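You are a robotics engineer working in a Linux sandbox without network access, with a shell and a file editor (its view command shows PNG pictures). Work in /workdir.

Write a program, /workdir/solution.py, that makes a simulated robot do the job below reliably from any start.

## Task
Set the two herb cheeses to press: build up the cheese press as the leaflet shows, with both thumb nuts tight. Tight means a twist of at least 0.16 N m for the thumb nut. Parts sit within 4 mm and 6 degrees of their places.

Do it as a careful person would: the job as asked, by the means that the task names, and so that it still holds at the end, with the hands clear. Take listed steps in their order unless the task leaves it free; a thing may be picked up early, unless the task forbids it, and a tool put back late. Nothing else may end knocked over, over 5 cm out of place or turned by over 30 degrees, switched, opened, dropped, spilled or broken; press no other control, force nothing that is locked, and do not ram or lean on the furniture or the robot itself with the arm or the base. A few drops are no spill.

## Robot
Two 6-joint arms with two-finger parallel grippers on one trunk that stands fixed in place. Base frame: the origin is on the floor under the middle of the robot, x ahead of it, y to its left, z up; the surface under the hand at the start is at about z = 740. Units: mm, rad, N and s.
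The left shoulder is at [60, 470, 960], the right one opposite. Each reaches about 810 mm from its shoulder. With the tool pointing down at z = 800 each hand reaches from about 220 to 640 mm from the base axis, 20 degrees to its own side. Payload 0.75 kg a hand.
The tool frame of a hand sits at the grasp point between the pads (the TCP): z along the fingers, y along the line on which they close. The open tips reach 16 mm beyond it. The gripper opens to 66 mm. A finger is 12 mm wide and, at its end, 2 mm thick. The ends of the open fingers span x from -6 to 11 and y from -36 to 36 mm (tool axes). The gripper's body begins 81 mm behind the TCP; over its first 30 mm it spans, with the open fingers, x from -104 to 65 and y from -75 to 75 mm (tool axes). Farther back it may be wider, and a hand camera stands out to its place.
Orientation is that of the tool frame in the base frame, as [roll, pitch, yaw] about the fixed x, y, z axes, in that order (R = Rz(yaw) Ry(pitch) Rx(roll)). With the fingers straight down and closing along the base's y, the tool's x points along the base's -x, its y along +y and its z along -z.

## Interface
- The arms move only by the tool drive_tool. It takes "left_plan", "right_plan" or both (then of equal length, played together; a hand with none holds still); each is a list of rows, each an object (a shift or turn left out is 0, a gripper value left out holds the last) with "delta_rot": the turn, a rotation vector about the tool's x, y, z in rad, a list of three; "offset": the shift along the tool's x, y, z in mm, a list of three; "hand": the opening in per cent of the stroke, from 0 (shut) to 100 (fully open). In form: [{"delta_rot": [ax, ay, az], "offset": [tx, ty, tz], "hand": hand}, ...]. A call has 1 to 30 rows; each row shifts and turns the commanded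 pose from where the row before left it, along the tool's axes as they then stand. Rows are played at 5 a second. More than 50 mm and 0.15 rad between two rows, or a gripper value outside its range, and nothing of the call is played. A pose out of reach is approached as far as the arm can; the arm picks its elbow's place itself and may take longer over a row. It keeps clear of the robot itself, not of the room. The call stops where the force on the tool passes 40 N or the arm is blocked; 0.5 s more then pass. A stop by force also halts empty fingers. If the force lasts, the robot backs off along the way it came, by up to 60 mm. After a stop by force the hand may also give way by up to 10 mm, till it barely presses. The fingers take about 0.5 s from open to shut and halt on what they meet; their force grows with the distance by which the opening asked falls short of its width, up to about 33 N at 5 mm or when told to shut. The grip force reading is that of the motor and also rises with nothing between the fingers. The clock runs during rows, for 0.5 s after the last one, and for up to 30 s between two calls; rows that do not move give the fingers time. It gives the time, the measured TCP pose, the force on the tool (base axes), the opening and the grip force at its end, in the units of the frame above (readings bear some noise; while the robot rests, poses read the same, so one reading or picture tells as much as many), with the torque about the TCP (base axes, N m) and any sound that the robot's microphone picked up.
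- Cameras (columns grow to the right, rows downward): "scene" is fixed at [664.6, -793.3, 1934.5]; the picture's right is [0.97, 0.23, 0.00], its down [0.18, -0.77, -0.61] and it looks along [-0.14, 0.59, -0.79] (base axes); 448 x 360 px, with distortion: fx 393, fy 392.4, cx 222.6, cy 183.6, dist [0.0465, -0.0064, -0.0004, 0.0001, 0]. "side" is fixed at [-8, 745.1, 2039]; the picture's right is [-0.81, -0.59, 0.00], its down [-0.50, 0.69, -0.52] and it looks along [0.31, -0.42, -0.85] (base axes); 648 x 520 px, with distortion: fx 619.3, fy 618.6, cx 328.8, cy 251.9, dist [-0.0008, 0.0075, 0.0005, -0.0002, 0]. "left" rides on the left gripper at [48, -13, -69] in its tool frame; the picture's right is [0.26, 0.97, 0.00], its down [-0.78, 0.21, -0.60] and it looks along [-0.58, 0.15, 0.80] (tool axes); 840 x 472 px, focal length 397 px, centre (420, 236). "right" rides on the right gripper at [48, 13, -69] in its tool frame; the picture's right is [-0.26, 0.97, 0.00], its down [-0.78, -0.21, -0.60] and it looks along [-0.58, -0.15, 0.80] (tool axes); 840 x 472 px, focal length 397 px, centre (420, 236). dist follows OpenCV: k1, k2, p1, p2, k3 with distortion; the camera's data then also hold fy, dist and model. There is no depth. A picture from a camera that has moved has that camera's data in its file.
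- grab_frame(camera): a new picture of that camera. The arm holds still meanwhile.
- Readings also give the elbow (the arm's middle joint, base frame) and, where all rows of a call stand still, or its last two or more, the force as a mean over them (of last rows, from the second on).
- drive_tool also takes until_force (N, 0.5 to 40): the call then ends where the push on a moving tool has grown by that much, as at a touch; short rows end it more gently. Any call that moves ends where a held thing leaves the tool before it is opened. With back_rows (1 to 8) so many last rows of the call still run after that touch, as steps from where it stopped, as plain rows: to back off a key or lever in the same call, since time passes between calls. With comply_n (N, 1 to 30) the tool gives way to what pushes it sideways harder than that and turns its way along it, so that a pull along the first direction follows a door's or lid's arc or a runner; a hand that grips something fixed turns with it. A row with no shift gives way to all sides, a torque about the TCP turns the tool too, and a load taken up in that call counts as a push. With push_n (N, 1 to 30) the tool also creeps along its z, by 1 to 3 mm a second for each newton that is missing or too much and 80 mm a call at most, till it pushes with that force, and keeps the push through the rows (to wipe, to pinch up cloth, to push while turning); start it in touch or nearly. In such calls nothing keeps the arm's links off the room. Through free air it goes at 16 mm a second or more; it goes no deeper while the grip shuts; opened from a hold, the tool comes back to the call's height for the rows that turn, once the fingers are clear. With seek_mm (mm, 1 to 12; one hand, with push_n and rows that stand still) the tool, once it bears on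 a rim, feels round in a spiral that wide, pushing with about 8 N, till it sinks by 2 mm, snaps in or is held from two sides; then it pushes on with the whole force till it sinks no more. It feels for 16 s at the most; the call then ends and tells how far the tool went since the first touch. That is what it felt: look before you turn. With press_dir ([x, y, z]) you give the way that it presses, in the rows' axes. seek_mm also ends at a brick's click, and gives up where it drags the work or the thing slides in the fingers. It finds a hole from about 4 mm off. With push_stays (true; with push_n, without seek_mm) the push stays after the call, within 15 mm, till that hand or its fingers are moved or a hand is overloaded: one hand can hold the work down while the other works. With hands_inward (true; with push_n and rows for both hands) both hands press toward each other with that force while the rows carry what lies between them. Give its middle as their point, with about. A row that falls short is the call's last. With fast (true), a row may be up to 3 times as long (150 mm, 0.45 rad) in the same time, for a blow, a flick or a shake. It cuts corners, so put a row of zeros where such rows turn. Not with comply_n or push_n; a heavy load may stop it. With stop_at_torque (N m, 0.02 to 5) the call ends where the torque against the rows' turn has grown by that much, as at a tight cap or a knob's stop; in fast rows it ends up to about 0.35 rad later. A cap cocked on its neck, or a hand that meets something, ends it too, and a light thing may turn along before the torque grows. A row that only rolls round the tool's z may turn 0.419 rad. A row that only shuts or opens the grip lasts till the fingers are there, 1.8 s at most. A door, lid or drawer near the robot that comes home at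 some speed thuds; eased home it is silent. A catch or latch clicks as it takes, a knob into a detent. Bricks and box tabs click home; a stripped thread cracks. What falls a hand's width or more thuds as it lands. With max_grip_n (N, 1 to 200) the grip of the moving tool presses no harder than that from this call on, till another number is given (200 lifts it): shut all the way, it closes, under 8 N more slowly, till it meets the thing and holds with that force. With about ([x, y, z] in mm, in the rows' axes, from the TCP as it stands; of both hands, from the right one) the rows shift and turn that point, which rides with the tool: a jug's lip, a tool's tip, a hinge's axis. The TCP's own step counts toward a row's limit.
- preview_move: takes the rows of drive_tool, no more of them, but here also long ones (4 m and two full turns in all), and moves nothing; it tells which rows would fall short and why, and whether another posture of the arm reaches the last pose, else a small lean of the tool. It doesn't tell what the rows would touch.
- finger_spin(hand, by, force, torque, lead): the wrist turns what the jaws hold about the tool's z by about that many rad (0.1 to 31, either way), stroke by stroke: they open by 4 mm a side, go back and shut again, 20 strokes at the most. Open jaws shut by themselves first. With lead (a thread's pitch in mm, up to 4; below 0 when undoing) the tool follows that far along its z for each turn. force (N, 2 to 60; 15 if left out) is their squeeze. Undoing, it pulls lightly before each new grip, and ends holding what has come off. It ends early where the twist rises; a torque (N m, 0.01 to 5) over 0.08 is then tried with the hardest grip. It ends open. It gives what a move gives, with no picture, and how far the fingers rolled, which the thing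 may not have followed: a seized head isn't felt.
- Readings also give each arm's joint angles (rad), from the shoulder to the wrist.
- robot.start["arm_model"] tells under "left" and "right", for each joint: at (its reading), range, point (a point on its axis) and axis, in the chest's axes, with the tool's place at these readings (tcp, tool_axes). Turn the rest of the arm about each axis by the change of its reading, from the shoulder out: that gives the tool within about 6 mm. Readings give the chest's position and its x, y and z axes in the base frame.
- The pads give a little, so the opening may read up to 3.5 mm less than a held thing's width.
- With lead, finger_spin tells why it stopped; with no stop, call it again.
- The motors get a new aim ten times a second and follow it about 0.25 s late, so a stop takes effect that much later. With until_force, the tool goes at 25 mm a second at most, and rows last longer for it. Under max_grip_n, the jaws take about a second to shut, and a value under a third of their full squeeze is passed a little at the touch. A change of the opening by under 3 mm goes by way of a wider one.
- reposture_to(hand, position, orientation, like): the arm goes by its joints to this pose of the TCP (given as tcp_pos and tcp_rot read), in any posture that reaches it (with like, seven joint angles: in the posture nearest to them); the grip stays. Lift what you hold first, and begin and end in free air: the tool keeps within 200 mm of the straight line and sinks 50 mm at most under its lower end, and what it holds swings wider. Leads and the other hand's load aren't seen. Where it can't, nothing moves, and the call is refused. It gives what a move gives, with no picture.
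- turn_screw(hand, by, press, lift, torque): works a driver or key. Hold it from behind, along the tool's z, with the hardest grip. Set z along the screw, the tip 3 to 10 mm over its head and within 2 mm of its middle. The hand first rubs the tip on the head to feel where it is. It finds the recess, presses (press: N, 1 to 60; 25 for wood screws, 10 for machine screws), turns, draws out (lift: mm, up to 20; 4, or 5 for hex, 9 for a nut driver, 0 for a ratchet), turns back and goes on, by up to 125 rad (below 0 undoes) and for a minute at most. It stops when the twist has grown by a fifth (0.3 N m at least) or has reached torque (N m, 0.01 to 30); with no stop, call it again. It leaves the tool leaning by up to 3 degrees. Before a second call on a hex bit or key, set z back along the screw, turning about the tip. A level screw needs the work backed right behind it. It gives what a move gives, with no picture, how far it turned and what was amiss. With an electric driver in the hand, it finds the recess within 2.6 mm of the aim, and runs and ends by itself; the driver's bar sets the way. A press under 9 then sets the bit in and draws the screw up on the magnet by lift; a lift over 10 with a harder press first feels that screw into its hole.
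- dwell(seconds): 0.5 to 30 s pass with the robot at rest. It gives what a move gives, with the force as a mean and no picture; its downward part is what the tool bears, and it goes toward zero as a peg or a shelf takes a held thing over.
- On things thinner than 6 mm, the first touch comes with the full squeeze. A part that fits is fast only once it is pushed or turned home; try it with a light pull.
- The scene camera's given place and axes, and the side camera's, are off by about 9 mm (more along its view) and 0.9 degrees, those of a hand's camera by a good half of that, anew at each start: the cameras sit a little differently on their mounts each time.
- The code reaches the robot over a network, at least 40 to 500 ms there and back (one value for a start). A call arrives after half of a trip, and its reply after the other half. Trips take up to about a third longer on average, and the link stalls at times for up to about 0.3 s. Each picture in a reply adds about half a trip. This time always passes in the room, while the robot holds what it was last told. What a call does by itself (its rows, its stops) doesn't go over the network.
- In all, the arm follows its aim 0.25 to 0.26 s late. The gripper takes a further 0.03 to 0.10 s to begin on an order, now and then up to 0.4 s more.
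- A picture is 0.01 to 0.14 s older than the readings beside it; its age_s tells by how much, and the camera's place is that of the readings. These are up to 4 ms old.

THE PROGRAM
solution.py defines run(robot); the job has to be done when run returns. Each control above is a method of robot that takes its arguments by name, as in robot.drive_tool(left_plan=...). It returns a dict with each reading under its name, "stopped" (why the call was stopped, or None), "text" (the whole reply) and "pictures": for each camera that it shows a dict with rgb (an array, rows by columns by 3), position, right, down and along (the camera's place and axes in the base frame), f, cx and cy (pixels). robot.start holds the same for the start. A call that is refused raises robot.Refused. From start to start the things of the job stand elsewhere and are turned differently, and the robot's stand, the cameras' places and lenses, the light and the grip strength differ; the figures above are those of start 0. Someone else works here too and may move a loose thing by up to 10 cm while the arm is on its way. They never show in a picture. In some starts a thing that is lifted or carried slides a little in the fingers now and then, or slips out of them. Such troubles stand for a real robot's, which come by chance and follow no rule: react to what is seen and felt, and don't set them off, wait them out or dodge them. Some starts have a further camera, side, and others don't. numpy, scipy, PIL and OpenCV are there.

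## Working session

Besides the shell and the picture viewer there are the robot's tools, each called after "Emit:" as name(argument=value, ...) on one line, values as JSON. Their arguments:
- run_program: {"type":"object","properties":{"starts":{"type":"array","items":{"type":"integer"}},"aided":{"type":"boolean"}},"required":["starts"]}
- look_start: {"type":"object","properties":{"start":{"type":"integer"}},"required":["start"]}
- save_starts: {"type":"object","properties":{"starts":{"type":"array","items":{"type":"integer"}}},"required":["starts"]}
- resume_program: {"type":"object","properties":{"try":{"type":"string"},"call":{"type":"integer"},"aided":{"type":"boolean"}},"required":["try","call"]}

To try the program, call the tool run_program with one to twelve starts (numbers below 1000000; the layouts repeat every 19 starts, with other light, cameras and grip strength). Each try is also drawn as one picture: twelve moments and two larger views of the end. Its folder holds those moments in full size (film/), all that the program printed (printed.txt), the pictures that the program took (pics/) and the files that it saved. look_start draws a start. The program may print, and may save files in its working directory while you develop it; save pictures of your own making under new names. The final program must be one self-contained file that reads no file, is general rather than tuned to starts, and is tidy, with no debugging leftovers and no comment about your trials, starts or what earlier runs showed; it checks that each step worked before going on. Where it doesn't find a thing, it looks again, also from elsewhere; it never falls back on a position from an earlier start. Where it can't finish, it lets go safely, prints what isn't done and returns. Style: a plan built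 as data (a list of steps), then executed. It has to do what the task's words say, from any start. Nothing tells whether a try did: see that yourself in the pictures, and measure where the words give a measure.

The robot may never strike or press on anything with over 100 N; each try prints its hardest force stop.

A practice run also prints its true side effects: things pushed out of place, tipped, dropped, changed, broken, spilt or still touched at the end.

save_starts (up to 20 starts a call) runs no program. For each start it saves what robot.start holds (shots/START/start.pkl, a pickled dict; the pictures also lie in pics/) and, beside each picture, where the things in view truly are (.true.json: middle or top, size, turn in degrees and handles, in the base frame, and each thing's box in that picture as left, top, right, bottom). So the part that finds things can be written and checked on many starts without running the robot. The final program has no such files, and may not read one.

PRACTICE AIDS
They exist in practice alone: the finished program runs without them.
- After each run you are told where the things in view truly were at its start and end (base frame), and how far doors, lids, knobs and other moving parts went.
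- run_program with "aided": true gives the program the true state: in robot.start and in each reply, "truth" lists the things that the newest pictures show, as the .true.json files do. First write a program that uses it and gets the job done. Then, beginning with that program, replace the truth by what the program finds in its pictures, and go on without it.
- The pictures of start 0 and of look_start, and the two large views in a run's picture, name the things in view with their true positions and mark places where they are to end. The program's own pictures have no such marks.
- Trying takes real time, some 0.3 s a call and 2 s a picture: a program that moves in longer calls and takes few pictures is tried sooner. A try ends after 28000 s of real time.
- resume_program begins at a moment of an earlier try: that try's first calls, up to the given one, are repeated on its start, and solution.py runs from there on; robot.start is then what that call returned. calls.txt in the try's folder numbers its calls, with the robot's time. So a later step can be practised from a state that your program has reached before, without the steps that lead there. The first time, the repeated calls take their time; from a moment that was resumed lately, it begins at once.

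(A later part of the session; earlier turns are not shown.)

```bash
cd /workdir/dev; cat src/d_world.py
```

```text
# ---------------------------------------------------------------------------- the arms' geometry

SHOULDERS = {"left": np.array([60.0, 470.0, 960.0]), "right": np.array([60.0, -470.0, 960.0])}
MOUNTS = {"left": frame((48, -13, -69), np.radians([-31.13, -23.9, 72.39])),
          "right": frame((48, 13, -69), np.radians([-25.68, -33.25, 100.75]))}
UPPER_ARM, FOREARM, HAND = np.array([59.55, 0, 300]), 300.0, 199.7
JOINT_AXES = np.eye(3)[[2, 1, 1, 2, 1, 2]]
JOINT_SHIFTS = np.array([(0, 0, 0), (0, 0, 0), UPPER_ARM, UP * FOREARM, (0, 0, 0), (0, 0, 0)])


def joint_frames(side, joints):
    frames = [frame(SHOULDERS[side])]
    for shift, axis, angle in zip(JOINT_SHIFTS, JOINT_AXES, joints):
        frames.append(frames[-1] @ frame(shift, axis * angle))
    return frames[1:]


def forward(side, joints):
    return joint_frames(side, joints)[-1] @ rise(HAND)


def backward(side, poses):
    """The joint angles for tool poses, elbow up; a pose out of reach gets a straight arm."""
    x, y, z = (poses[..., :3, 3] - HAND * poses[..., :3, 2] - SHOULDERS[side]).T
    upper, kink = norm(UPPER_ARM), np.arctan2(UPPER_ARM[0], UPPER_ARM[2])
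    bend = np.arccos(np.clip((x * x + y * y + z * z - upper ** 2 - FOREARM ** 2) / (2 * upper * FOREARM), -1, 1))
    waist = np.arctan2(y, x)
    lean = np.arctan2(np.hypot(x, y), z) - kink - np.arctan2(FOREARM * np.sin(bend), upper + FOREARM * np.cos(bend))
    forearm = Rotation.from_euler("ZY", np.transpose([waist, lean + bend + kink])).as_matrix()
    hand = np.swapaxes(forearm, -1, -2) @ poses[..., :3, :3]
    return np.transpose([waist, lean, bend + kink, np.arctan2(hand[..., 1, 2], hand[..., 0, 2]),
                         np.arccos(np.clip(hand[..., 2, 2], -1, 1)), np.arctan2(hand[..., 2, 1], -hand[..., 2, 0])])


class Chain:
    """An arm's geometry with what is known of its errors: the offsets of its joint readings, of its
    shoulder and of its tool, and a small remainder at the tool that changes with the posture."""
    SPREAD = np.r_[np.array([2, 1, 1, 4, 2, 3.5]) * DEG,
                   [4, 4, 2], np.repeat([0.12 * DEG, 1.2, 0.25 * DEG, 0.4, 0.07 * DEG], 3)]
    SIZE, REMAINDER = len(SPREAD), slice(18, None)

    def __init__(self, side):
        self.side, self.mount, self.tint = side, MOUNTS[side], TABLE_TINT
        self.errors = np.zeros(self.SIZE)
        self.joints = self.joints_at_look = np.zeros(6)

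    def prior(self):
        """The errors' covariance: the tool may be degrees off, but its tips only some millimetres."""
        joints = backward(self.side, frame(SHOULDERS[self.side] + (520, 0, -140), (0, np.pi, 0)))
        tips = np.array([forward(self.side, joints + step)[:3, 3] for step in 1e-4 * np.eye(6)])
        slopes = np.pad((tips - forward(self.side, joints)[:3, 3]) / 1e-4, ((0, self.SIZE - 6), (0, 0)))
        return inv(np.diag(self.SPREAD ** -2.0) + slopes @ slopes.T / 3.0 ** 2)

    def misfits(self):
        """The displacements of the shoulder and of the tool."""
        tool = self.errors[12:18] + self.errors[self.REMAINDER]
        return frame(self.errors[6:9]) @ about(SHOULDERS[self.side], self.errors[9:12]), frame(tool[:3], tool[3:])

    def pose_at(self, joints):
        shoulder, tool = self.misfits()
        return shoulder @ forward(self.side, joints + self.errors[:6]) @ tool

    def pose(self):
        return self.pose_at(self.joints)

    def camera(self):
        return self.pose() @ self.mount

    def joints_for(self, pose):
        """What the joints read when the tool truly has this pose."""
        shoulder, tool = self.misfits()
        return backward(self.side, inv(shoulder) @ pose @ inv(tool)) - self.errors[:6]

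    def wrist(self, poses):
        """Where the wrist is, from the shoulder, when the tool has these poses."""
        return poses[..., :3, 3] - HAND * poses[..., :3, 2] - SHOULDERS[self.side] - self.errors[6:9]

    def slopes(self, points, gradients):
        """Pixels per unit of each error, for points that stand still in the room."""
        frames = joint_frames(self.side, self.joints + self.errors[:6])
        joints = [cross(points - at[:3, 3], gradients) @ (at[:3, :3] @ axis) for at, axis in zip(frames, JOINT_AXES)]
        pose = self.pose()
        tool = motion_slopes(points, gradients, pose[:3, 3], pose[:3, :3])
        return -np.c_[np.transpose(joints), motion_slopes(points, gradients, SHOULDERS[self.side], np.eye(3)),
                      tool, tool]

    def shift(self, step):
        self.errors = self.errors + step


def align_roughly(views):
    """Set the offsets of the arms' joints and shoulders so that the landmarks of all views fall together."""
    arms, seen = list(dict.fromkeys(arm for arm, _ in views)), []
    for arm, picture in views:
        arm.joints = picture.joints
        seen.append(landmarks(picture, arm.camera()))
    names = [(view, kind) for view, marks in enumerate(seen) for kind, _ in marks]
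    pairs = np.array([(i, j) for (i, first), (j, second) in itertools.combinations(enumerate(names), 2)
                      if first[0] != second[0] and first[1] == second[1]], int).reshape(-1, 2)

    def gaps(offsets):
        spots = []
        for arm, own in zip(arms, offsets.reshape(-1, 8)):
            arm.errors = np.pad(own, (0, Chain.SIZE - 8))
        for (arm, picture), marks in zip(views, seen):
            arm.joints = picture.joints
            camera = arm.camera()
            spots += [on_level(camera, pixel[None], TABLE + KINDS[kind].prisms[0].middle[2])[0, :2]
                      for kind, pixel in marks]
        return np.subtract(*np.reshape(spots, (-1, 2))[pairs.T]).ravel()

    information = inv(block_diag(*(arm.prior()[:8, :8] for arm in arms)))
    offsets = np.zeros(len(information))
    for scale in np.geomspace(45, 5, 14):
        now = gaps(offsets)
        slopes = np.transpose([gaps(offsets + step) - now for step in 1e-4 * np.eye(len(offsets))]) / 1e-4
        weights = np.repeat((1 + (norm(now.reshape(-1, 2), axis=1) / scale) ** 2) ** -2.0, 2) / scale ** 2
        offsets -= np.linalg.solve(information + slopes.T @ (slopes * weights[:, None]),
                                   slopes.T @ (weights * now) + information @ offsets)
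    gaps(offsets)


# ---------------------------------------------------------------------------- what is where

ON_TABLE = np.array([40, 40, 0.2, 0.15 * DEG, 0.15 * DEG, 20 * DEG])
SHIFTED = np.array([15, 15, 0, 0, 0, 10 * DEG])
SEATED = np.array([1, 1, 0.8, 0.5 * DEG, 0.5 * DEG, 1 * DEG])
IN_FINGERS = np.array([2.5, 0.4, 3.5, 0.9 * DEG, 5 * DEG, 1.5 * DEG])
PERCHED = np.array([40, 40, 5, 5 * DEG, 5 * DEG, 20 * DEG])  # a cheese may stand on the slate or on its edge
LEANING = np.array([8, 8, 8, 7 * DEG, 7 * DEG, 7 * DEG])  # a part that has dropped may lean on others

# The share of a thing's outline that was in view; the shares of that part which lay on an edge, had
# the thing's colour inside, and had another colour outside as well; and a tally of hits and misses.
Sighting = namedtuple("Sighting", "share sharp coloured distinct tally")
UNSEEN = Sighting(0, 0, 0, 0, 0)
FAINT, BORE, BACKED, OUTER = range(4)  # kinds of edges; a backed one has its own colour behind it
NEAR = 680.0  # things farther from the camera are neither entered nor struck off


def pooled(sightings):
    """Several sightings as one, each weighted by its share."""
    table = np.array([UNSEEN, *sightings], float)
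    totals = table.sum(0)
    return Sighting(totals[0], *(table[:, 0] @ table[:, 1:-1] / max(totals[0], 1e-9)), totals[-1])


def overlap(kind, pose, other_kind, other_pose):
    """Whether two things of one colour would take up much the same room."""
    first, second = KINDS[kind].prisms[0], KINDS[other_kind].prisms[0]
    between = inv(pose) @ other_pose
    return KINDS[kind].colour == KINDS[other_kind].colour and min(
        first.distance(apply(between, second.middle)), second.distance(apply(inv(between), first.middle))) < 8


def turned_like(kind, pose, model):
    """Of the poses in which a part looks the same, the one whose heading is nearest to the model's."""
    angle = bearing((inv(pose) @ model)[:2, 0])
    return pose @ spin(np.pi * round(angle / np.pi) if KINDS[kind].turns else angle)


def gap_to(thing, place):
    """How far any point of a part's body is from where it would be at the place."""
    vertices, pose = KINDS[thing.kind].prisms[0].vertices, thing.pose()
    return norm(apply(pose, vertices) - apply(turned_like(thing.kind, place, pose), vertices), axis=1).max()


def height_of(kind, pose):
    """How far a thing's lowest point is above the table."""
    return min(apply(pose, prism.vertices)[:, 2].min() for prism in KINDS[kind].prisms) - TABLE


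def drawing(camera, things):
    """The labels that these things would have in a picture."""
    labels = np.zeros(SIZE[::-1], np.uint8)
    bodies = [(apply(thing.pose(), prism.vertices), KINDS[thing.kind].colour) for thing in things for prism in thing.prisms]
    for vertices, colour in sorted(bodies, key=lambda body: body[0][:, 2].min()):
        paint(labels, apply(inv(camera), vertices), LABEL[colour])
    return labels


def clear_of(camera, covered):
    """The pixels of the work area that keep a margin from the covered ones."""
    area = np.zeros(covered.shape, np.uint8)
    spots = apply(inv(camera), corners(*(np.linspace(*span, 30) for span in WORK_AREA.T), (TABLE + 10,)))
    paint(area, spots[spots[:, 2] > 30], 1)
    return (area > 0) & (cv2.dilate(covered.astype(np.uint8), np.ones((7, 7), np.uint8)) == 0)


def fill_of(kind, camera, blob):
    """A blob's size on the table, as a multiple of a kind's; nothing if it is far away."""
    ground = on_level(camera, blob, TABLE + 10)
    area = cv2.contourArea(ground[:, :2].astype(np.float32)) * (norm(ground.mean(0) - camera[:3, 3]) < NEAR)
    return area / np.prod(np.ptp(KINDS[kind].prisms[0].rim[:, :2], axis=0))


class Thing:
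    """A part. Its parent is None in the room, the base once it is fitted, an arm while it is held.
    It is sure once it has been made out from several sides; a pinned one is never struck off."""

    def __init__(self, kind):
        self.kind, self.prisms = kind, KINDS[kind].prisms
        self.local = self.parent = None
        self.sighting, self.evidence, self.sure, self.pinned = UNSEEN, 0.0, False, False

    def pose(self):
        return self.local if self.parent is None else self.parent.pose() @ self.local

    def middle(self):
        return apply(self.pose(), self.prisms[0].middle)

    def shift(self, step):
        self.local = nudged(self.local, step)

    def turn_half_a_lobe(self):
        self.local = self.local @ spin(np.pi / 8)

    def seen(self):
        """Whether the last picture showed it where it is thought to be."""
        return self.sighting.share > 0.04 and self.sighting.sharp > (0.35 if self.sighting.coloured > 0.6 else 0.6)


class World:
    """One Kalman filter over the arms' errors and the poses of all things, fed by their outlines."""

    def __init__(self, arms):
        self.arms, self.things = arms, []
        self.covariance = None
        self.forget()

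    def forget(self):
        self.things = []
        self.covariance = block_diag(*(arm.prior() for arm in self.arms))

    def block(self, member):
        if member in self.arms:
            start = Chain.SIZE * self.arms.index(member)
            return slice(start, start + Chain.SIZE)
        start = Chain.SIZE * len(self.arms) + 6 * self.things.index(member)
        return slice(start, start + 6)

    def drop(self, thing):
        block = self.block(thing)
        self.covariance = np.delete(np.delete(self.covariance, block, 0), block, 1)
        self.things.remove(thing)

    def put(self, thing, pose, spread, parent=None, pivot=None):
        """Enter a thing at a pose, in place of what was known of it."""
        if thing in self.things:
            self.drop(thing)
        thing.parent, thing.local = parent, pose if parent is None else inv(parent.pose()) @ pose
        self.things.append(thing)
        self.covariance = np.pad(self.covariance, (0, 6))
        self.doubt(thing, spread, pivot)

    def doubt(self, thing, spread, pivot=None):
        """Add uncertainty to a thing's pose, in its parent's axes; turns are about the pivot."""
        root = np.diag(np.array(spread, float))
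        if pivot is not None:
            root[:3, 3:] = cross(root[3:, 3:], thing.local[:3, 3] - pivot).T
        self.covariance[self.block(thing), self.block(thing)] += root @ root.T

    def loose(self, kind):
        """The things of a kind that stand about, the best attested first."""
        return sorted((thing for thing in self.things if thing.kind == kind and thing.parent is None),
                      key=lambda thing: -thing.evidence)

    def dismiss(self, colour):
        """Strike off the things of a colour that are not sure."""
        for thing in [thing for thing in self.things if KINDS[thing.kind].colour == colour and not thing.sure]:
            self.drop(thing)

    def in_view(self, camera):
        shown = []
        for thing in self.things:
            local = apply(inv(camera) @ thing.pose(), np.vstack([prism.vertices[::4] for prism in thing.prisms]))
            inside = (abs(pixels_of(local) - CENTRE) < SIZE / 2).all(1) & (local[:, 2] > 10)
            if inside.any() and local[inside, 2].min() < 750:
                shown.append(thing)
        return shown

    def outlines(self, camera, picture):
        """For each thing in view: its visible edge points and normals in its own frame, their roles,
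        and the share of its outline that they make up."""
        shown, eye = self.in_view(camera), camera[:3, 3]
        bodies = [(index, thing.pose(), prism) for index, thing in enumerate(shown) for prism in thing.prisms]
        pieces, masks = [], {colour: np.zeros_like(picture.labels) for colour in COLOURS}
        for index, pose, prism in bodies:
            paint(masks[KINDS[shown[index].kind].colour], apply(inv(camera) @ pose, prism.vertices), 1)
        for number, (index, pose, prism) in enumerate(bodies):
            points, normals, outer = prism.edges(apply(inv(pose), eye))
            placed = apply(pose, points)
            pixels, across, _ = in_picture(camera, placed, normals @ pose[:3, :3].T)
            backed = lookup(masks[KINDS[shown[index].kind].colour], pixels + 4 * across)
            roles = np.where(prism.faint, FAINT, np.where(outer, OUTER - backed, BORE))
            pieces.append(np.c_[points, normals, placed, roles, np.tile((index, number), (len(points), 1)),
                                lookup(picture.labels, pixels) != LABEL["unseen"]][thinned(pixels, 3.5)])
        if not pieces:
            return {}
        table = np.vstack(pieces)
        placed, roles, owners, numbers, visible = table[:, 6:9], *table[:, 9:12].T, table[:, 12] > 0
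        for number, (_, pose, prism) in enumerate(bodies):
            tested = visible & (numbers != number)
< truncated lines 304-326 >
...ock(member)] = motion_slopes(points[own], gradients[own], member.pose()[:3, 3], axes)
                member = member.parent
            if member is arm:
                slopes[own, self.block(arm)] = 0
        gains = norm(gradients, axis=1)
        leeway = np.hypot(1.2, 0.3 * gains).clip(max=3)
        windows = np.maximum(np.minimum(3 * np.sqrt(((slopes @ self.covariance) * slopes).sum(1)) + 1, window), leeway + 0.7)
        offsets, found = picture.sharp_edges(pixels, across, np.minimum(windows, 6))
        colours, wide = np.array([LABEL[KINDS[thing.kind].colour] for thing in outlines])[owners], windows > 6
        if wide.any():
            offsets[wide], found[wide] = picture.colour_edges(pixels[wide], across[wide], windows[wide], colours[wide])
            found &= ~wide | (roles == OUTER)
        hits = found & (abs(offsets) < leeway)
        inside, outside = (lookup(picture.labels, pixels + sign * (leeway[:, None] + 1.3) * across) == colours
                           for sign in (-1, 1))
        biases = np.zeros((len(points), len(outlines), 3))
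        biases[np.arange(len(points)), owners] = np.c_[1.5 * (roles != BORE), across] * np.hypot(0.2, 0.08 * gains)[:, None]
        for index, (thing, outline) in enumerate(outlines.items()):
            solid, outer = (owners == index) & (roles > FAINT), (owners == index) & (roles >= BACKED)
            thing.sighting = UNSEEN if not outer.any() else Sighting(
                outline[3], hits[solid].mean(), inside[outer].mean(), (inside & (~outside | (roles == BACKED)))[outer].mean(),
                (hits[solid] - 0.6).sum() + (inside[outer] - 0.8).sum())
        self.dbg = owners, roles, offsets, found, gradients, points  #dbg
        return np.c_[slopes, biases.reshape(len(points), -1)][found], offsets[found]

    def fit(self, arm, picture, widest):
        """Move the estimate till the outlines lie on the picture's edges."""
        total = information = inv(self.covariance)
        moved = np.zeros(len(self.covariance))
        for thing in self.things:
            thing.sighting = UNSEEN
        for windows in ([size for size in (36, 26, 18) if size <= widest], (12, 8, 5), (3, 2, 2)):
            outlines = self.outlines(arm.camera(), picture) if windows else {}
            for window in windows if outlines else ():
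                step, total = robust_step(*self.measure(arm, picture, outlines, window), max(window / 4, 0.6),
                                          information, -information @ moved)
                moved += step
                for member in self.arms + self.things:
                    member.shift(step[self.block(member)])
        covariance = inv(total)
        self.covariance = (covariance + covariance.T) / 2

    def snapshot(self):
        return self.covariance.copy(), [arm.errors for arm in self.arms], {thing: thing.local for thing in self.things}

    def restore(self, snapshot):
        self.covariance, self.things = snapshot[0].copy(), list(snapshot[2])
        for arm, errors in zip(self.arms, snapshot[1]):
            arm.errors = errors
        for thing, local in snapshot[2].items():
            thing.local = local

    def unexplained(self, camera, picture, known):
        """The labels without the known things, and the pixels of the work area that are clear of these."""
        covered = drawing(camera, known) > 0
        return np.where(covered, np.uint8(LABEL["unseen"]), picture.labels), clear_of(camera, covered)

    def discover(self, camera, labels, free):
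        """Score, pose and kind of each thing in the free part of a picture."""
        finds = []
        for colour in COLOURS:
            for blob in blobs_of((labels == LABEL[colour]) & free):
                matches = [(*match(kind, at_rest(kind), labels, camera, blob), kind) for kind in KINDS
                           if KINDS[kind].colour == colour and 0.35 < fill_of(kind, camera, blob) < 9]
                if matches:
                    finds.append(max(matches, key=lambda found: found[0]))
        return [found for found in finds if found[0] > 0.72]

    def age(self, arm):
        """Let the remainder of the arm's error fade with the way that it has gone since it last looked."""
        kept = min(0.9, np.exp(-norm(arm.joints - arm.joints_at_look) / 0.4))
        remainder = np.arange(len(self.covariance))[self.block(arm)][Chain.REMAINDER]
        self.covariance[remainder] *= kept
        self.covariance[:, remainder] *= kept
        self.covariance[remainder, remainder] += (1 - kept ** 2) * Chain.SPREAD[Chain.REMAINDER] ** 2
        arm.errors, arm.joints_at_look = arm.errors.copy(), arm.joints
        arm.errors[Chain.REMAINDER] *= kept

    def suspects(self, camera, distinct, sharp):
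        """The loose things that were well in view in the last picture, but did not suit it that well."""
        return [thing for thing in self.things if thing.parent is None and thing.sighting.share > 0.35
                and norm(thing.pose()[:3, 3] - camera[:3, 3]) < NEAR
                and (thing.sighting.distinct < distinct and thing.sighting.sharp < sharp or thing.sighting.sharp < 0.3)]

    def second_guess(self, arm, picture, before, suspects, change, merit, widest):
        """Fit again from the state before, with a change to the suspects. Return that state with the
        change made to those things whose merit it raises, and whether there are any."""
        was = {thing: merit(thing.sighting) for thing in suspects}
        self.restore(before)
        for thing in suspects:
            change(thing)
        self.fit(arm, picture, widest)
        bettered = [thing for thing in suspects if merit(thing.sighting) > was[thing] + 0.1]
        self.restore(before)
        for thing in bettered:
            change(thing)
        return self.snapshot(), bool(bettered)

    def observe(self, arm, picture, widest=12):
        """Take in a picture: refine what is known, drop what is gone, add what is new."""
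        arm.joints = picture.joints
        self.age(arm)
        knobs = [thing for thing in self.things if thing.kind == "nut" and norm((thing.pose() - arm.camera())[:3, 3]) < 280]
        for knob in knobs:
            self.doubt(knob, np.r_[0, 0, 0, 6 * DEG * knob.local[:3, 2]])
        before = self.snapshot()
        self.fit(arm, picture, widest)
        camera = arm.camera()
        knobs = [knob for knob in knobs if knob.sighting.share > 0.2 and knob.sighting.sharp < 0.6]
        if knobs:
            before, _ = self.second_guess(arm, picture, before, knobs, Thing.turn_half_a_lobe,
                                          lambda sighting: sighting.sharp, widest)
            self.fit(arm, picture, widest)
        suspects = self.suspects(camera, 0.8, 0.7)
        if suspects:
            before, shifted = self.second_guess(arm, picture, before, suspects, lambda thing: self.doubt(thing, SHIFTED),
                                                lambda sighting: max(sighting.distinct + sighting.sharp, 1.1) / 2, 36)
            widest = 36 if shifted else widest
            self.fit(arm, picture, widest)
        doubtful = [thing for thing in self.suspects(camera, 0.65, 0.6) if not thing.pinned]
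        gone = [thing for thing in doubtful if thing.sighting.share > 0.55 and (
            thing.sighting.coloured < 0.2 or thing.evidence < 1 and thing.sighting.distinct < 0.35)]
        new = []
        labels, free = self.unexplained(camera, picture, set(self.in_view(camera)) - set(doubtful))
        for score, pose, kind in self.discover(camera, labels, free):
            rivals = [thing for thing in self.things if overlap(thing.kind, thing.pose(), kind, pose)]
            if all(thing in doubtful and (thing.kind == kind or thing.evidence < 1 or thing in gone)
                   and score_of(thing.kind, thing.pose(), labels, camera) < score - 0.1 for thing in rivals):
                gone += [thing for thing in rivals if thing not in gone]
                new.append((kind, pose))
        if gone or new:
            self.restore(before)
            for thing in gone:
                self.drop(thing)
            for kind, pose in new:
                self.put(Thing(kind), pose, PERCHED if kind == "cheese" else ON_TABLE)
            self.fit(arm, picture, max(widest, 18))
        picture.camera = arm.camera()
        for thing in self.things:
            thing.evidence += thing.sighting.share * (thing.sighting.sharp + thing.sighting.distinct - 1)
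        for kind in KINDS:
            for better, worse in itertools.combinations(self.loose(kind), 2):
                if worse in self.things and not worse.pinned and overlap(kind, better.pose(), kind, worse.pose()):
                    self.drop(worse)

    def follow_slide(self, arm, picture, thing, looseness):
        """Allow for a held thing having slid in the fingers, and far if it does not suit the picture
        otherwise. One that hardly shows is left where it is."""
        before, trials = self.snapshot(), []
        for depth, spread in ((0, looseness), (0, 3), (5, 1), (10, 1), (15, 1)):
            thing.local = frame(-depth * arm.pose()[2, :3]) @ thing.local
            self.doubt(thing, IN_FINGERS * spread, FINGERTIP)
            start = self.snapshot()
            self.fit(arm, picture, 36)
            self.restore(before)
            if not trials and thing.sighting.share < 0.075:
                return
            trials.append((thing.seen() * thing.sighting.sharp + 0.15 * (not trials), start))
            if trials[0][0] > 0.7:
                break
        self.restore(max(trials, key=lambda trial: trial[0])[1])

    def review(self, views, thing, widest):
        """Fit earlier pictures again, and pool the sightings of one thing in them."""
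        postures, sightings = [arm.joints for arm in self.arms], []
        for arm, picture in views:
            arm.joints = picture.joints
            self.age(arm)
            self.fit(arm, picture, widest)
            sightings.append(thing.sighting)
        for arm, joints in zip(self.arms, postures):
            arm.joints = joints
        thing.sighting = pooled(sightings)

    def is_new(self, kind, pose):
        return not any(overlap(kind, pose, thing.kind, thing.pose()) for thing in self.things
                       if thing.kind == kind or thing.parent is None and not thing.pinned)

    def guesses(self, kind, picture, hints=()):
        """Scores and poses of a missing part that may lie any way up, even on other things: where a
        picture shows its colour unexpectedly, and around the hinted poses."""
        self.dismiss(KINDS[kind].colour)
        camera, colour = picture.camera, LABEL[KINDS[kind].colour]
        stray = (picture.labels == colour) & clear_of(camera, drawing(camera, self.in_view(camera)) == colour)
        blobs = [(blob, level) for blob in blobs_of(stray) if 0.12 < fill_of(kind, camera, blob) < 9 for level in (0, 18)]
        blobs += [(pixels_of(apply(inv(camera) @ hint, 1.5 * KINDS[kind].prisms[0].rim)), hint[2, 3] - TABLE)
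                  for hint in hints]
        found = [match(kind, rise(level) @ at_rest(kind, fall), picture.labels, camera, blob, picture.edge_distances)
                 for blob, level in blobs for fall in (0, *FALLS.get(kind, ()))]
        return [guess for guess in found if guess[0] > 0.5 and self.is_new(kind, guess[1])]

    def depth_of(self, points):
        """How far the points lie inside of the table or of the press's base."""
        base = self.loose("base")[0]
        local, plate = apply(inv(base.pose()), points), base.prisms[0]
        return np.maximum(-local[..., 2], np.minimum(plate.high - local[..., 2], (
            plate.rim[:, :2].max(0) - abs(local[..., :2])).min(-1)))

    def home_in(self, thing, pictures):
        """Move a thing to the pose nearby in which it suits all pictures at once, by a narrowing random search."""
        random, covariance, colour = np.random.default_rng(0), np.diag(LEANING ** 2), KINDS[thing.kind].colour
        vertices = np.vstack([prism.vertices[::3] for prism in thing.prisms])
        for slack in np.geomspace(6, 1.3, 4):
            outlines = [(picture, outline) for picture in pictures
                        if (outline := self.outlines(picture.camera, picture).get(thing))]
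            for _ in range(3 if outlines else 0):
                pose, middle = thing.pose(), thing.middle()
                steps, merits = random.multivariate_normal(np.zeros(6), covariance, 500), []
                motions = np.tile(np.eye(4), (len(steps), 1, 1))
                motions[:, :3, :3] = Rotation.from_rotvec(steps[:, 3:]).as_matrix()
                motions[:, :3, 3] = steps[:, :3] + middle - motions[:, :3, :3] @ middle
                for picture, (points, normals, roles, _) in outlines:
                    across = in_picture(picture.camera, apply(pose, points), normals @ pose[:3, :3].T)[1]
                    pixels = pixels_of(apply(inv(picture.camera) @ motions @ pose, points))
                    merits.append(nearness(picture.edge_distances, pixels, across, slack)
                                  + (roles >= BACKED) * contrast(picture.labels, colour, pixels, across, slack + 1))
                sunk = self.depth_of(apply(motions @ pose, vertices)).max(1)
                best = steps[np.argsort(0.03 * np.maximum(sunk, 1) - np.hstack(merits).mean(1))[:30]]
                thing.local = frame(best.mean(0)[:3]) @ about(middle, best.mean(0)[3:]) @ pose
                covariance = 0.85 * np.cov(best.T) + 0.3 * covariance

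    def locate(self, kind, views, hints=()):
        """A missing part in the pose that suits some pictures best, not yet entered; None if no pose does."""
        pictures, poses = [picture for _, picture in views], list(hints)
        guesses = [guess for picture in pictures for guess in self.guesses(kind, picture, hints)]
        for _, pose in sorted(guesses, key=lambda guess: -guess[0]):
            if all(norm((pose - other)[:3, 3]) > 15 or norm((pose - other)[:3, 2]) > 0.4 for other in poses):
                poses.append(pose)
        start, found = self.snapshot(), []
        for pose in poses[:len(hints) + 8]:
            thing = Thing(kind)
            self.put(thing, pose, SEATED)
            self.home_in(thing, pictures)
            if gap_to(thing, settled(kind, thing.pose())) < 2.5:
                thing.local = settled(kind, thing.pose())
            self.review(views, thing, 12)
            trace("guess", start=pose[:3, 3], at=thing.middle(), axis=thing.pose()[:3, 2], sighting=thing.sighting)  #dbg
            self.restore(start)
            share, sharp, _, distinct, _ = thing.sighting
            plausible = self.depth_of(apply(thing.pose(), thing.prisms[0].vertices)).max() < 3 and self.is_new(kind, thing.pose())
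            if plausible and share > 0.8 and sharp > 0.45 and distinct > 0.55:
                found.append(thing)
        return max(found, key=lambda thing: thing.sighting.tally, default=None)
```

```bash
cd /workdir/runs/033_start6; grep -v -E " (lower|lift|held|hover|truth) " trace.txt | cut -c1-220 | head -150
```

```text
478 plan arm=right cost=3.78 direct=True tilt=0.00 slant=(0 0 0) at=[423.96 -500.74 740.24] lie=0.06
497 down short=-0.47
498 shut opening=17.00
503 SETBACK why=INJECTED drop of the spring
512 guess start=[431.64 -160.30 868.13] at=[441.10 -144.83 876.52] axis=[0.02 0.05 1.00] sighting=(0.00 0.00 0.00 0.00 0.00)
512 guess start=[354.41 -337.58 748.70] at=[344.46 -322.13 748.68] axis=[-0.52 0.86 -0.00] sighting=(3.00 0.84 0.99 0.99 52.80)
512 guess start=[335.41 -306.90 748.70] at=[344.47 -322.15 748.71] axis=[0.51 -0.86 0.00] sighting=(3.00 0.72 0.99 0.99 38.80)
512 guess start=[352.67 -330.56 766.70] at=[344.36 -322.24 748.69] axis=[-0.52 0.86 -0.00] sighting=(3.00 0.82 0.99 0.99 50.80)
512 guess start=[355.83 -347.00 766.70] at=[344.40 -322.19 748.67] axis=[-0.52 0.86 -0.00] sighting=(3.00 0.78 0.99 0.99 45.80)
512 guess start=[347.55 -331.43 740.00] at=[345.89 -328.39 758.67] axis=[-0.38 0.32 0.87] sighting=(3.00 0.29 0.69 0.39 -45.00)
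512 guess start=[340.35 -313.37 740.00] at=[343.48 -317.71 759.70] axis=[0.39 -0.40 0.83] sighting=(3.00 0.33 0.71 0.38 -39.40)
512 guess start=[350.97 -339.52 758.00] at=[346.31 -329.20 760.35] axis=[-0.33 0.24 0.91] sighting=(3.00 0.27 0.60 0.19 -54.80)
512 guess start=[338.34 -306.57 758.00] at=[343.30 -317.38 758.77] axis=[0.38 -0.40 0.83] sighting=(3.00 0.37 0.74 0.48 -32.80)
512 examined spot=[353.60 -335.37 750.00] found=[344.46 -322.13 748.68] axis=[-0.52 0.86 -0.00]
512 plan arm=right cost=5.26 direct=True tilt=-22.00 slant=(0 0 0) at=[353.14 -404.83 740.24] lie=0.05
530 down short=-1.08
531 shut opening=17.30
552 placed short=-1.27 error=[-1.61 -0.37 -1.40] tilt=0.47
559 seat sighting=(2.00 0.92 0.93 0.93 38.80) error=[-1.36 -0.13 0.14]
559 step name=fit the second spring t=915.50 cpu=25.56 wall=99.87
559 plan arm=right cost=10.70 direct=True tilt=-44.00 slant=(0 0 0) at=[353.84 -337.51 748.66] lie=90.02
579 down short=-0.08
580 shut opening=17.00
584 SETBACK why=INJECTED drop of the spring
593 guess start=[460.84 47.53 868.19] at=[514.85 111.30 849.01] axis=[0.32 0.28 0.90] sighting=(0.53 0.38 0.00 0.00 -16.40)
593 guess start=[358.70 -188.36 748.70] at=[341.24 -184.15 748.93] axis=[-0.97 0.23 0.00] sighting=(3.00 0.82 0.98 0.98 49.60)
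593 guess start=[350.59 -192.43 766.70] at=[341.40 -184.18 748.95] axis=[-0.97 0.23 0.00] sighting=(3.00 0.78 0.98 0.98 42.60)
593 guess start=[326.84 -186.81 766.70] at=[341.18 -184.16 748.88] axis=[0.97 -0.23 0.00] sighting=(3.00 0.81 0.99 0.99 48.00)
593 guess start=[330.85 -181.57 740.00] at=[332.80 -185.90 760.05] axis=[0.22 -0.36 0.91] sighting=(3.00 0.45 0.84 0.64 -14.20)
593 guess start=[326.09 -175.10 758.00] at=[334.21 -186.97 762.41] axis=[0.31 -0.38 0.87] sighting=(3.00 0.34 0.83 0.66 -26.40)
593 examined spot=[322.03 -177.03 750.00] found=[341.24 -184.15 748.93] axis=[-0.97 0.23 0.00]
593 plan arm=right cost=14.25 direct=True tilt=31.00 slant=(0 0 0) at=[358.74 -188.35 748.93] lie=89.99
610 down short=-0.48
611 shut opening=17.20
633 placed short=-0.47 error=[-0.40 0.51 -0.37] tilt=0.55
641 seat sighting=(1.76 0.85 0.94 0.94 35.40) error=[-0.34 0.20 0.16]
641 step name=fit the first washer t=1057.40 cpu=50.32 wall=199.67
641 plan arm=right cost=3.78 direct=True tilt=0.00 slant=(0 0 0) at=[472.10 -542.71 740.10] lie=0.52
656 down short=-0.07
657 shut opening=22.70
675 placed short=-0.53 error=[-1.32 0.19 -0.63] tilt=0.11
682 seat sighting=(1.83 0.78 1.00 0.94 42.00) error=[-1.33 0.23 -0.01]
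682 step name=fit the second washer t=1116.20 cpu=57.75 wall=241.79
682 plan arm=right cost=9.44 direct=True tilt=-38.00 slant=(0 0 0) at=[760.51 -491.49 739.86] lie=0.17
699 down short=-0.46
700 shut opening=22.00
728 placed short=-1.04 error=[-0.25 0.44 -1.29] tilt=1.45
736 seat sighting=(1.77 0.75 0.97 0.97 33.40) error=[-0.23 0.41 -0.05]
736 step name=fit the first nut t=1210.10 cpu=64.01 wall=304.99
736 plan arm=right cost=3.28 direct=True tilt=12.00 slant=(0 0 0) at=[589.65 -177.28 739.73] lie=0.16
752 down short=-0.91
753 shut opening=30.80
757 SETBACK why=INJECTED drop of the nut
766 guess start=[431.34 -160.27 918.09] at=[434.77 -156.85 900.77] axis=[0.36 0.50 0.78] sighting=(0.88 0.39 0.00 0.00 -114.60)
766 guess start=[524.39 -147.66 758.00] at=[523.67 -148.53 747.72] axis=[-0.05 -0.15 -0.99] sighting=(2.95 0.70 1.00 0.98 64.00)
766 guess start=[522.15 -149.97 740.00] at=[523.81 -148.86 748.13] axis=[0.01 0.06 1.00] sighting=(1.95 0.48 1.00 1.00 6.80)
766 guess start=[527.92 -141.84 755.95] at=[523.91 -149.94 751.37] axis=[-0.26 -0.77 0.58] sighting=(2.02 0.36 0.93 0.88 -21.40)
766 guess start=[523.27 -139.31 755.95] at=[524.20 -149.98 750.66] axis=[0.20 -0.81 0.56] sighting=(2.04 0.49 0.96 0.92 4.40)
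766 guess start=[515.02 -145.03 755.95] at=[524.51 -151.06 754.60] axis=[0.70 -0.45 0.56] sighting=(2.17 0.25 0.80 0.63 -61.20)
766 guess start=[518.53 -153.13 773.95] at=[525.57 -151.74 758.06] axis=[0.79 -0.42 0.45] sighting=(2.31 0.25 0.75 0.55 -72.60)
766 guess start=[504.41 -162.86 773.95] at=[526.76 -151.60 760.62] axis=[0.83 0.11 0.55] sighting=(2.34 0.34 0.89 0.73 -31.20)
766 guess start=[519.61 -147.17 773.95] at=[524.51 -151.35 755.00] axis=[0.28 -0.80 0.52] sighting=(2.14 0.30 0.80 0.71 -53.00)
774 guess start=[431.34 -160.27 918.09] at=[430.80 -164.84 902.81] axis=[0.18 -0.14 0.97] sighting=(1.07 0.28 0.00 0.00 -166.60)
774 guess start=[531.83 -147.35 755.95] at=[522.15 -149.55 752.15] axis=[-0.82 -0.17 0.55] sighting=(1.41 0.36 0.97 0.87 -11.40)
774 guess start=[524.02 -148.80 740.00] at=[523.49 -148.69 748.79] axis=[0.02 0.01 1.00] sighting=(1.28 0.62 1.00 1.00 18.80)
774 guess start=[524.36 -148.03 758.00] at=[523.68 -148.37 747.63] axis=[-0.08 -0.07 -0.99] sighting=(1.99 0.72 1.00 0.97 46.00)
774 guess start=[502.13 -157.43 773.95] at=[521.66 -149.87 756.08] axis=[0.96 0.29 0.00] sighting=(1.71 0.27 0.91 0.75 -22.00)
774 guess start=[523.60 -149.77 776.00] at=[523.75 -148.24 747.19] axis=[-0.07 -0.05 -1.00] sighting=(2.00 0.67 1.00 0.99 39.40)
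774 guess start=[525.38 -138.19 755.95] at=[522.73 -149.52 752.55] axis=[0.08 -0.79 0.61] sighting=(1.48 0.50 0.83 0.72 -8.20)
774 guess start=[524.67 -140.17 773.95] at=[521.99 -150.12 754.08] axis=[-0.22 -0.84 0.50] sighting=(1.48 0.38 0.92 0.81 -14.20)
774 guess start=[523.35 -150.02 758.00] at=[523.52 -148.66 748.77] axis=[0.01 0.01 1.00] sighting=(1.28 0.59 1.00 1.00 15.60)
774 examined spot=[559.54 -230.12 750.00] found=[523.68 -148.37 747.63] axis=[-0.08 -0.07 -0.99]
774 plan arm=right cost=4.64 direct=True tilt=-22.00 slant=(0 0 0) at=[661.55 -252.82 739.68] lie=0.21
791 down short=-0.35
792 shut opening=30.50
809 placed short=1.14 error=[-0.18 -0.03 1.07] tilt=0.31
816 seat sighting=(1.29 0.86 1.00 1.00 60.20) error=[0.23 0.10 0.03]
816 step name=fit the second nut t=1384.40 cpu=103.74 wall=433.67
816 plan arm=right cost=16.35 direct=False tilt=44.00 slant=(0 0 0) at=[525.21 -147.53 758.08] lie=173.05
835 down short=1.70
836 shut opening=31.30
850 set short=0.19 level=True
855 plan arm=left cost=10.47 direct=True tilt=44.00 slant=(0 0 0) at=[373.73 139.90 755.95] lie=90.00
875 down short=-0.68
876 shut opening=30.10
881 SETBACK why=INJECTED drop of the nut
890 guess start=[459.68 47.69 918.16] at=[453.49 35.03 928.01] axis=[0.15 -0.11 0.98] sighting=(0.80 0.51 0.00 0.00 -49.80)
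890 guess start=[378.17 186.24 755.95] at=[385.85 201.92 749.45] axis=[0.42 0.91 -0.05] sighting=(2.15 0.30 0.92 0.82 -27.40)
890 guess start=[387.37 202.90 758.00] at=[387.40 202.88 745.86] axis=[0.00 0.00 -1.00] sighting=(2.34 0.68 1.00 0.97 45.80)
890 guess start=[385.14 198.80 740.00] at=[387.35 202.87 746.62] axis=[0.02 0.01 1.00] sighting=(1.52 0.62 0.99 0.99 21.60)
890 guess start=[393.83 207.38 755.95] at=[384.71 198.74 753.18] axis=[-0.67 -0.73 0.16] sighting=(1.84 0.28 0.77 0.65 -45.80)
890 guess start=[367.21 179.04 773.95] at=[385.44 202.55 752.78] axis=[0.93 0.35 -0.13] sighting=(2.18 0.31 0.80 0.68 -41.60)
890 guess start=[380.66 190.62 776.00] at=[387.41 202.88 745.88] axis=[0.00 0.00 -1.00] sighting=(2.34 0.72 1.00 0.97 51.80)
890 guess start=[382.37 208.61 773.95] at=[384.60 199.40 752.85] axis=[-0.67 -0.73 0.13] sighting=(1.82 0.30 0.81 0.67 -38.80)
890 guess start=[377.50 187.05 758.00] at=[387.33 202.86 746.76] axis=[0.03 0.02 1.00] sighting=(1.53 0.56 1.00 1.00 16.00)
897 guess start=[459.68 47.69 918.16] at=[484.97 23.43 930.73] axis=[-0.57 0.30 0.76] sighting=(0.32 0.38 0.23 0.23 -21.20)
897 guess start=[389.78 209.63 755.95] at=[388.12 205.24 752.35] axis=[-0.48 -0.87 -0.14] sighting=(2.55 0.23 0.79 0.55 -63.80)
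897 guess start=[382.88 197.74 755.95] at=[387.86 203.88 751.57] axis=[0.85 0.49 -0.18] sighting=(2.54 0.26 0.83 0.59 -53.40)
897 guess start=[385.07 204.24 740.00] at=[387.61 203.05 746.32] axis=[0.01 -0.01 1.00] sighting=(1.92 0.62 1.00 1.00 28.20)
897 guess start=[393.98 199.48 755.95] at=[383.56 205.29 755.77] axis=[-0.82 0.45 0.35] sighting=(2.33 0.38 0.82 0.62 -33.80)
897 guess start=[387.52 202.72 758.00] at=[387.35 202.86 746.52] axis=[-0.00 0.00 -1.00] sighting=(3.00 0.50 1.00 1.00 21.80)
897 guess start=[390.57 195.72 773.95] at=[387.01 202.51 748.85] axis=[-0.77 -0.21 0.60] sighting=(2.15 0.41 0.96 0.80 -7.20)
897 guess start=[386.30 206.32 773.95] at=[384.89 204.28 752.97] axis=[-0.83 0.21 0.51] sighting=(2.23 0.34 0.87 0.65 -32.60)
897 guess start=[385.60 209.87 773.95] at=[390.48 206.97 755.83] axis=[0.90 0.35 0.26] sighting=(2.49 0.31 0.85 0.57 -39.80)
897 examined spot=[353.93 121.57 750.00] found=[387.61 203.05 746.32] axis=[0.01 -0.01 1.00]
897 plan arm=left cost=4.17 direct=True tilt=-12.00 slant=(0 0 0) at=[387.46 203.21 734.32] lie=1.05
914 down short=0.51
915 shut opening=30.70
932 placed short=-5.02 error=[0.73 -0.27 -4.96] tilt=0.16
940 seat sighting=(1.36 0.19 0.49 0.28 -101.00) error=[-0.10 -1.22 -0.94]
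945 guess start=[460.15 48.42 918.12] at=[459.52 48.14 915.81] axis=[-0.04 0.06 1.00] sighting=(2.55 0.63 1.00 0.99 50.20)
945 guess start=[460.15 48.42 921.12] at=[459.55 48.12 915.82] axis=[-0.05 0.06 1.00] sighting=(2.57 0.65 1.00 0.99 54.20)
945 guess start=[454.54 51.84 936.12] at=[459.51 48.20 915.94] axis=[0.02 -0.02 -1.00] sighting=(3.86 0.68 1.00 0.99 97.80)
945 guess start=[456.24 48.90 934.07] at=[459.32 48.21 915.92] axis=[-0.49 0.78 0.39] sighting=(2.74 0.40 0.99 0.88 -11.80)
945 guess start=[459.84 51.51 934.07] at=[459.24 48.34 916.42] axis=[-0.39 0.84 0.39] sighting=(2.77 0.41 1.00 0.88 -6.20)
945 guess start=[586.63 -43.15 755.95] at=[578.66 -33.72 756.00] axis=[-0.89 0.45 0.00] sighting=(1.59 0.15 0.31 0.15 -76.80)
945 guess start=[454.10 42.99 934.07] at=[459.49 48.45 916.52] axis=[0.62 0.39 0.68] sighting=(2.91 0.41 0.98 0.85 -10.60)
945 guess start=[574.48 -32.93 773.95] at=[579.30 -33.85 755.89] axis=[-0.91 0.42 0.00] sighting=(1.58 0.19 0.32 0.16 -72.40)
945 guess start=[482.44 -105.89 755.95] at=[485.21 -82.91 768.62] axis=[0.59 0.81 0.05] sighting=(1.00 0.28 0.36 0.27 -39.80)
945 guess start=[587.67 -39.63 758.00] at=[584.13 -36.22 749.22] axis=[-0.13 -0.18 -0.97] sighting=(1.98 0.19 0.35 0.20 -94.80)
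945 doubt hoped=(2.71 0.24 0.52 0.25 -166.80) rival=(3.86 0.68 1.00 0.99 97.80) error=[-0.07 0.84 9.82]
945 SETBACK why=the nut sits askew
945 plan arm=left cost=35.29 direct=True tilt=12.00 slant=(0 0 0) at=[459.32 48.47 927.94] lie=178.42
962 down short=-0.65
963 shut opening=30.70
984 placed short=0.65 error=[0.23 -0.20 0.78] tilt=0.23
993 seat sighting=(1.29 0.71 1.00 1.00 44.80) error=[0.19 -0.08 0.59]
993 step name=end t=1743.10 cpu=189.27 wall=706.58
```

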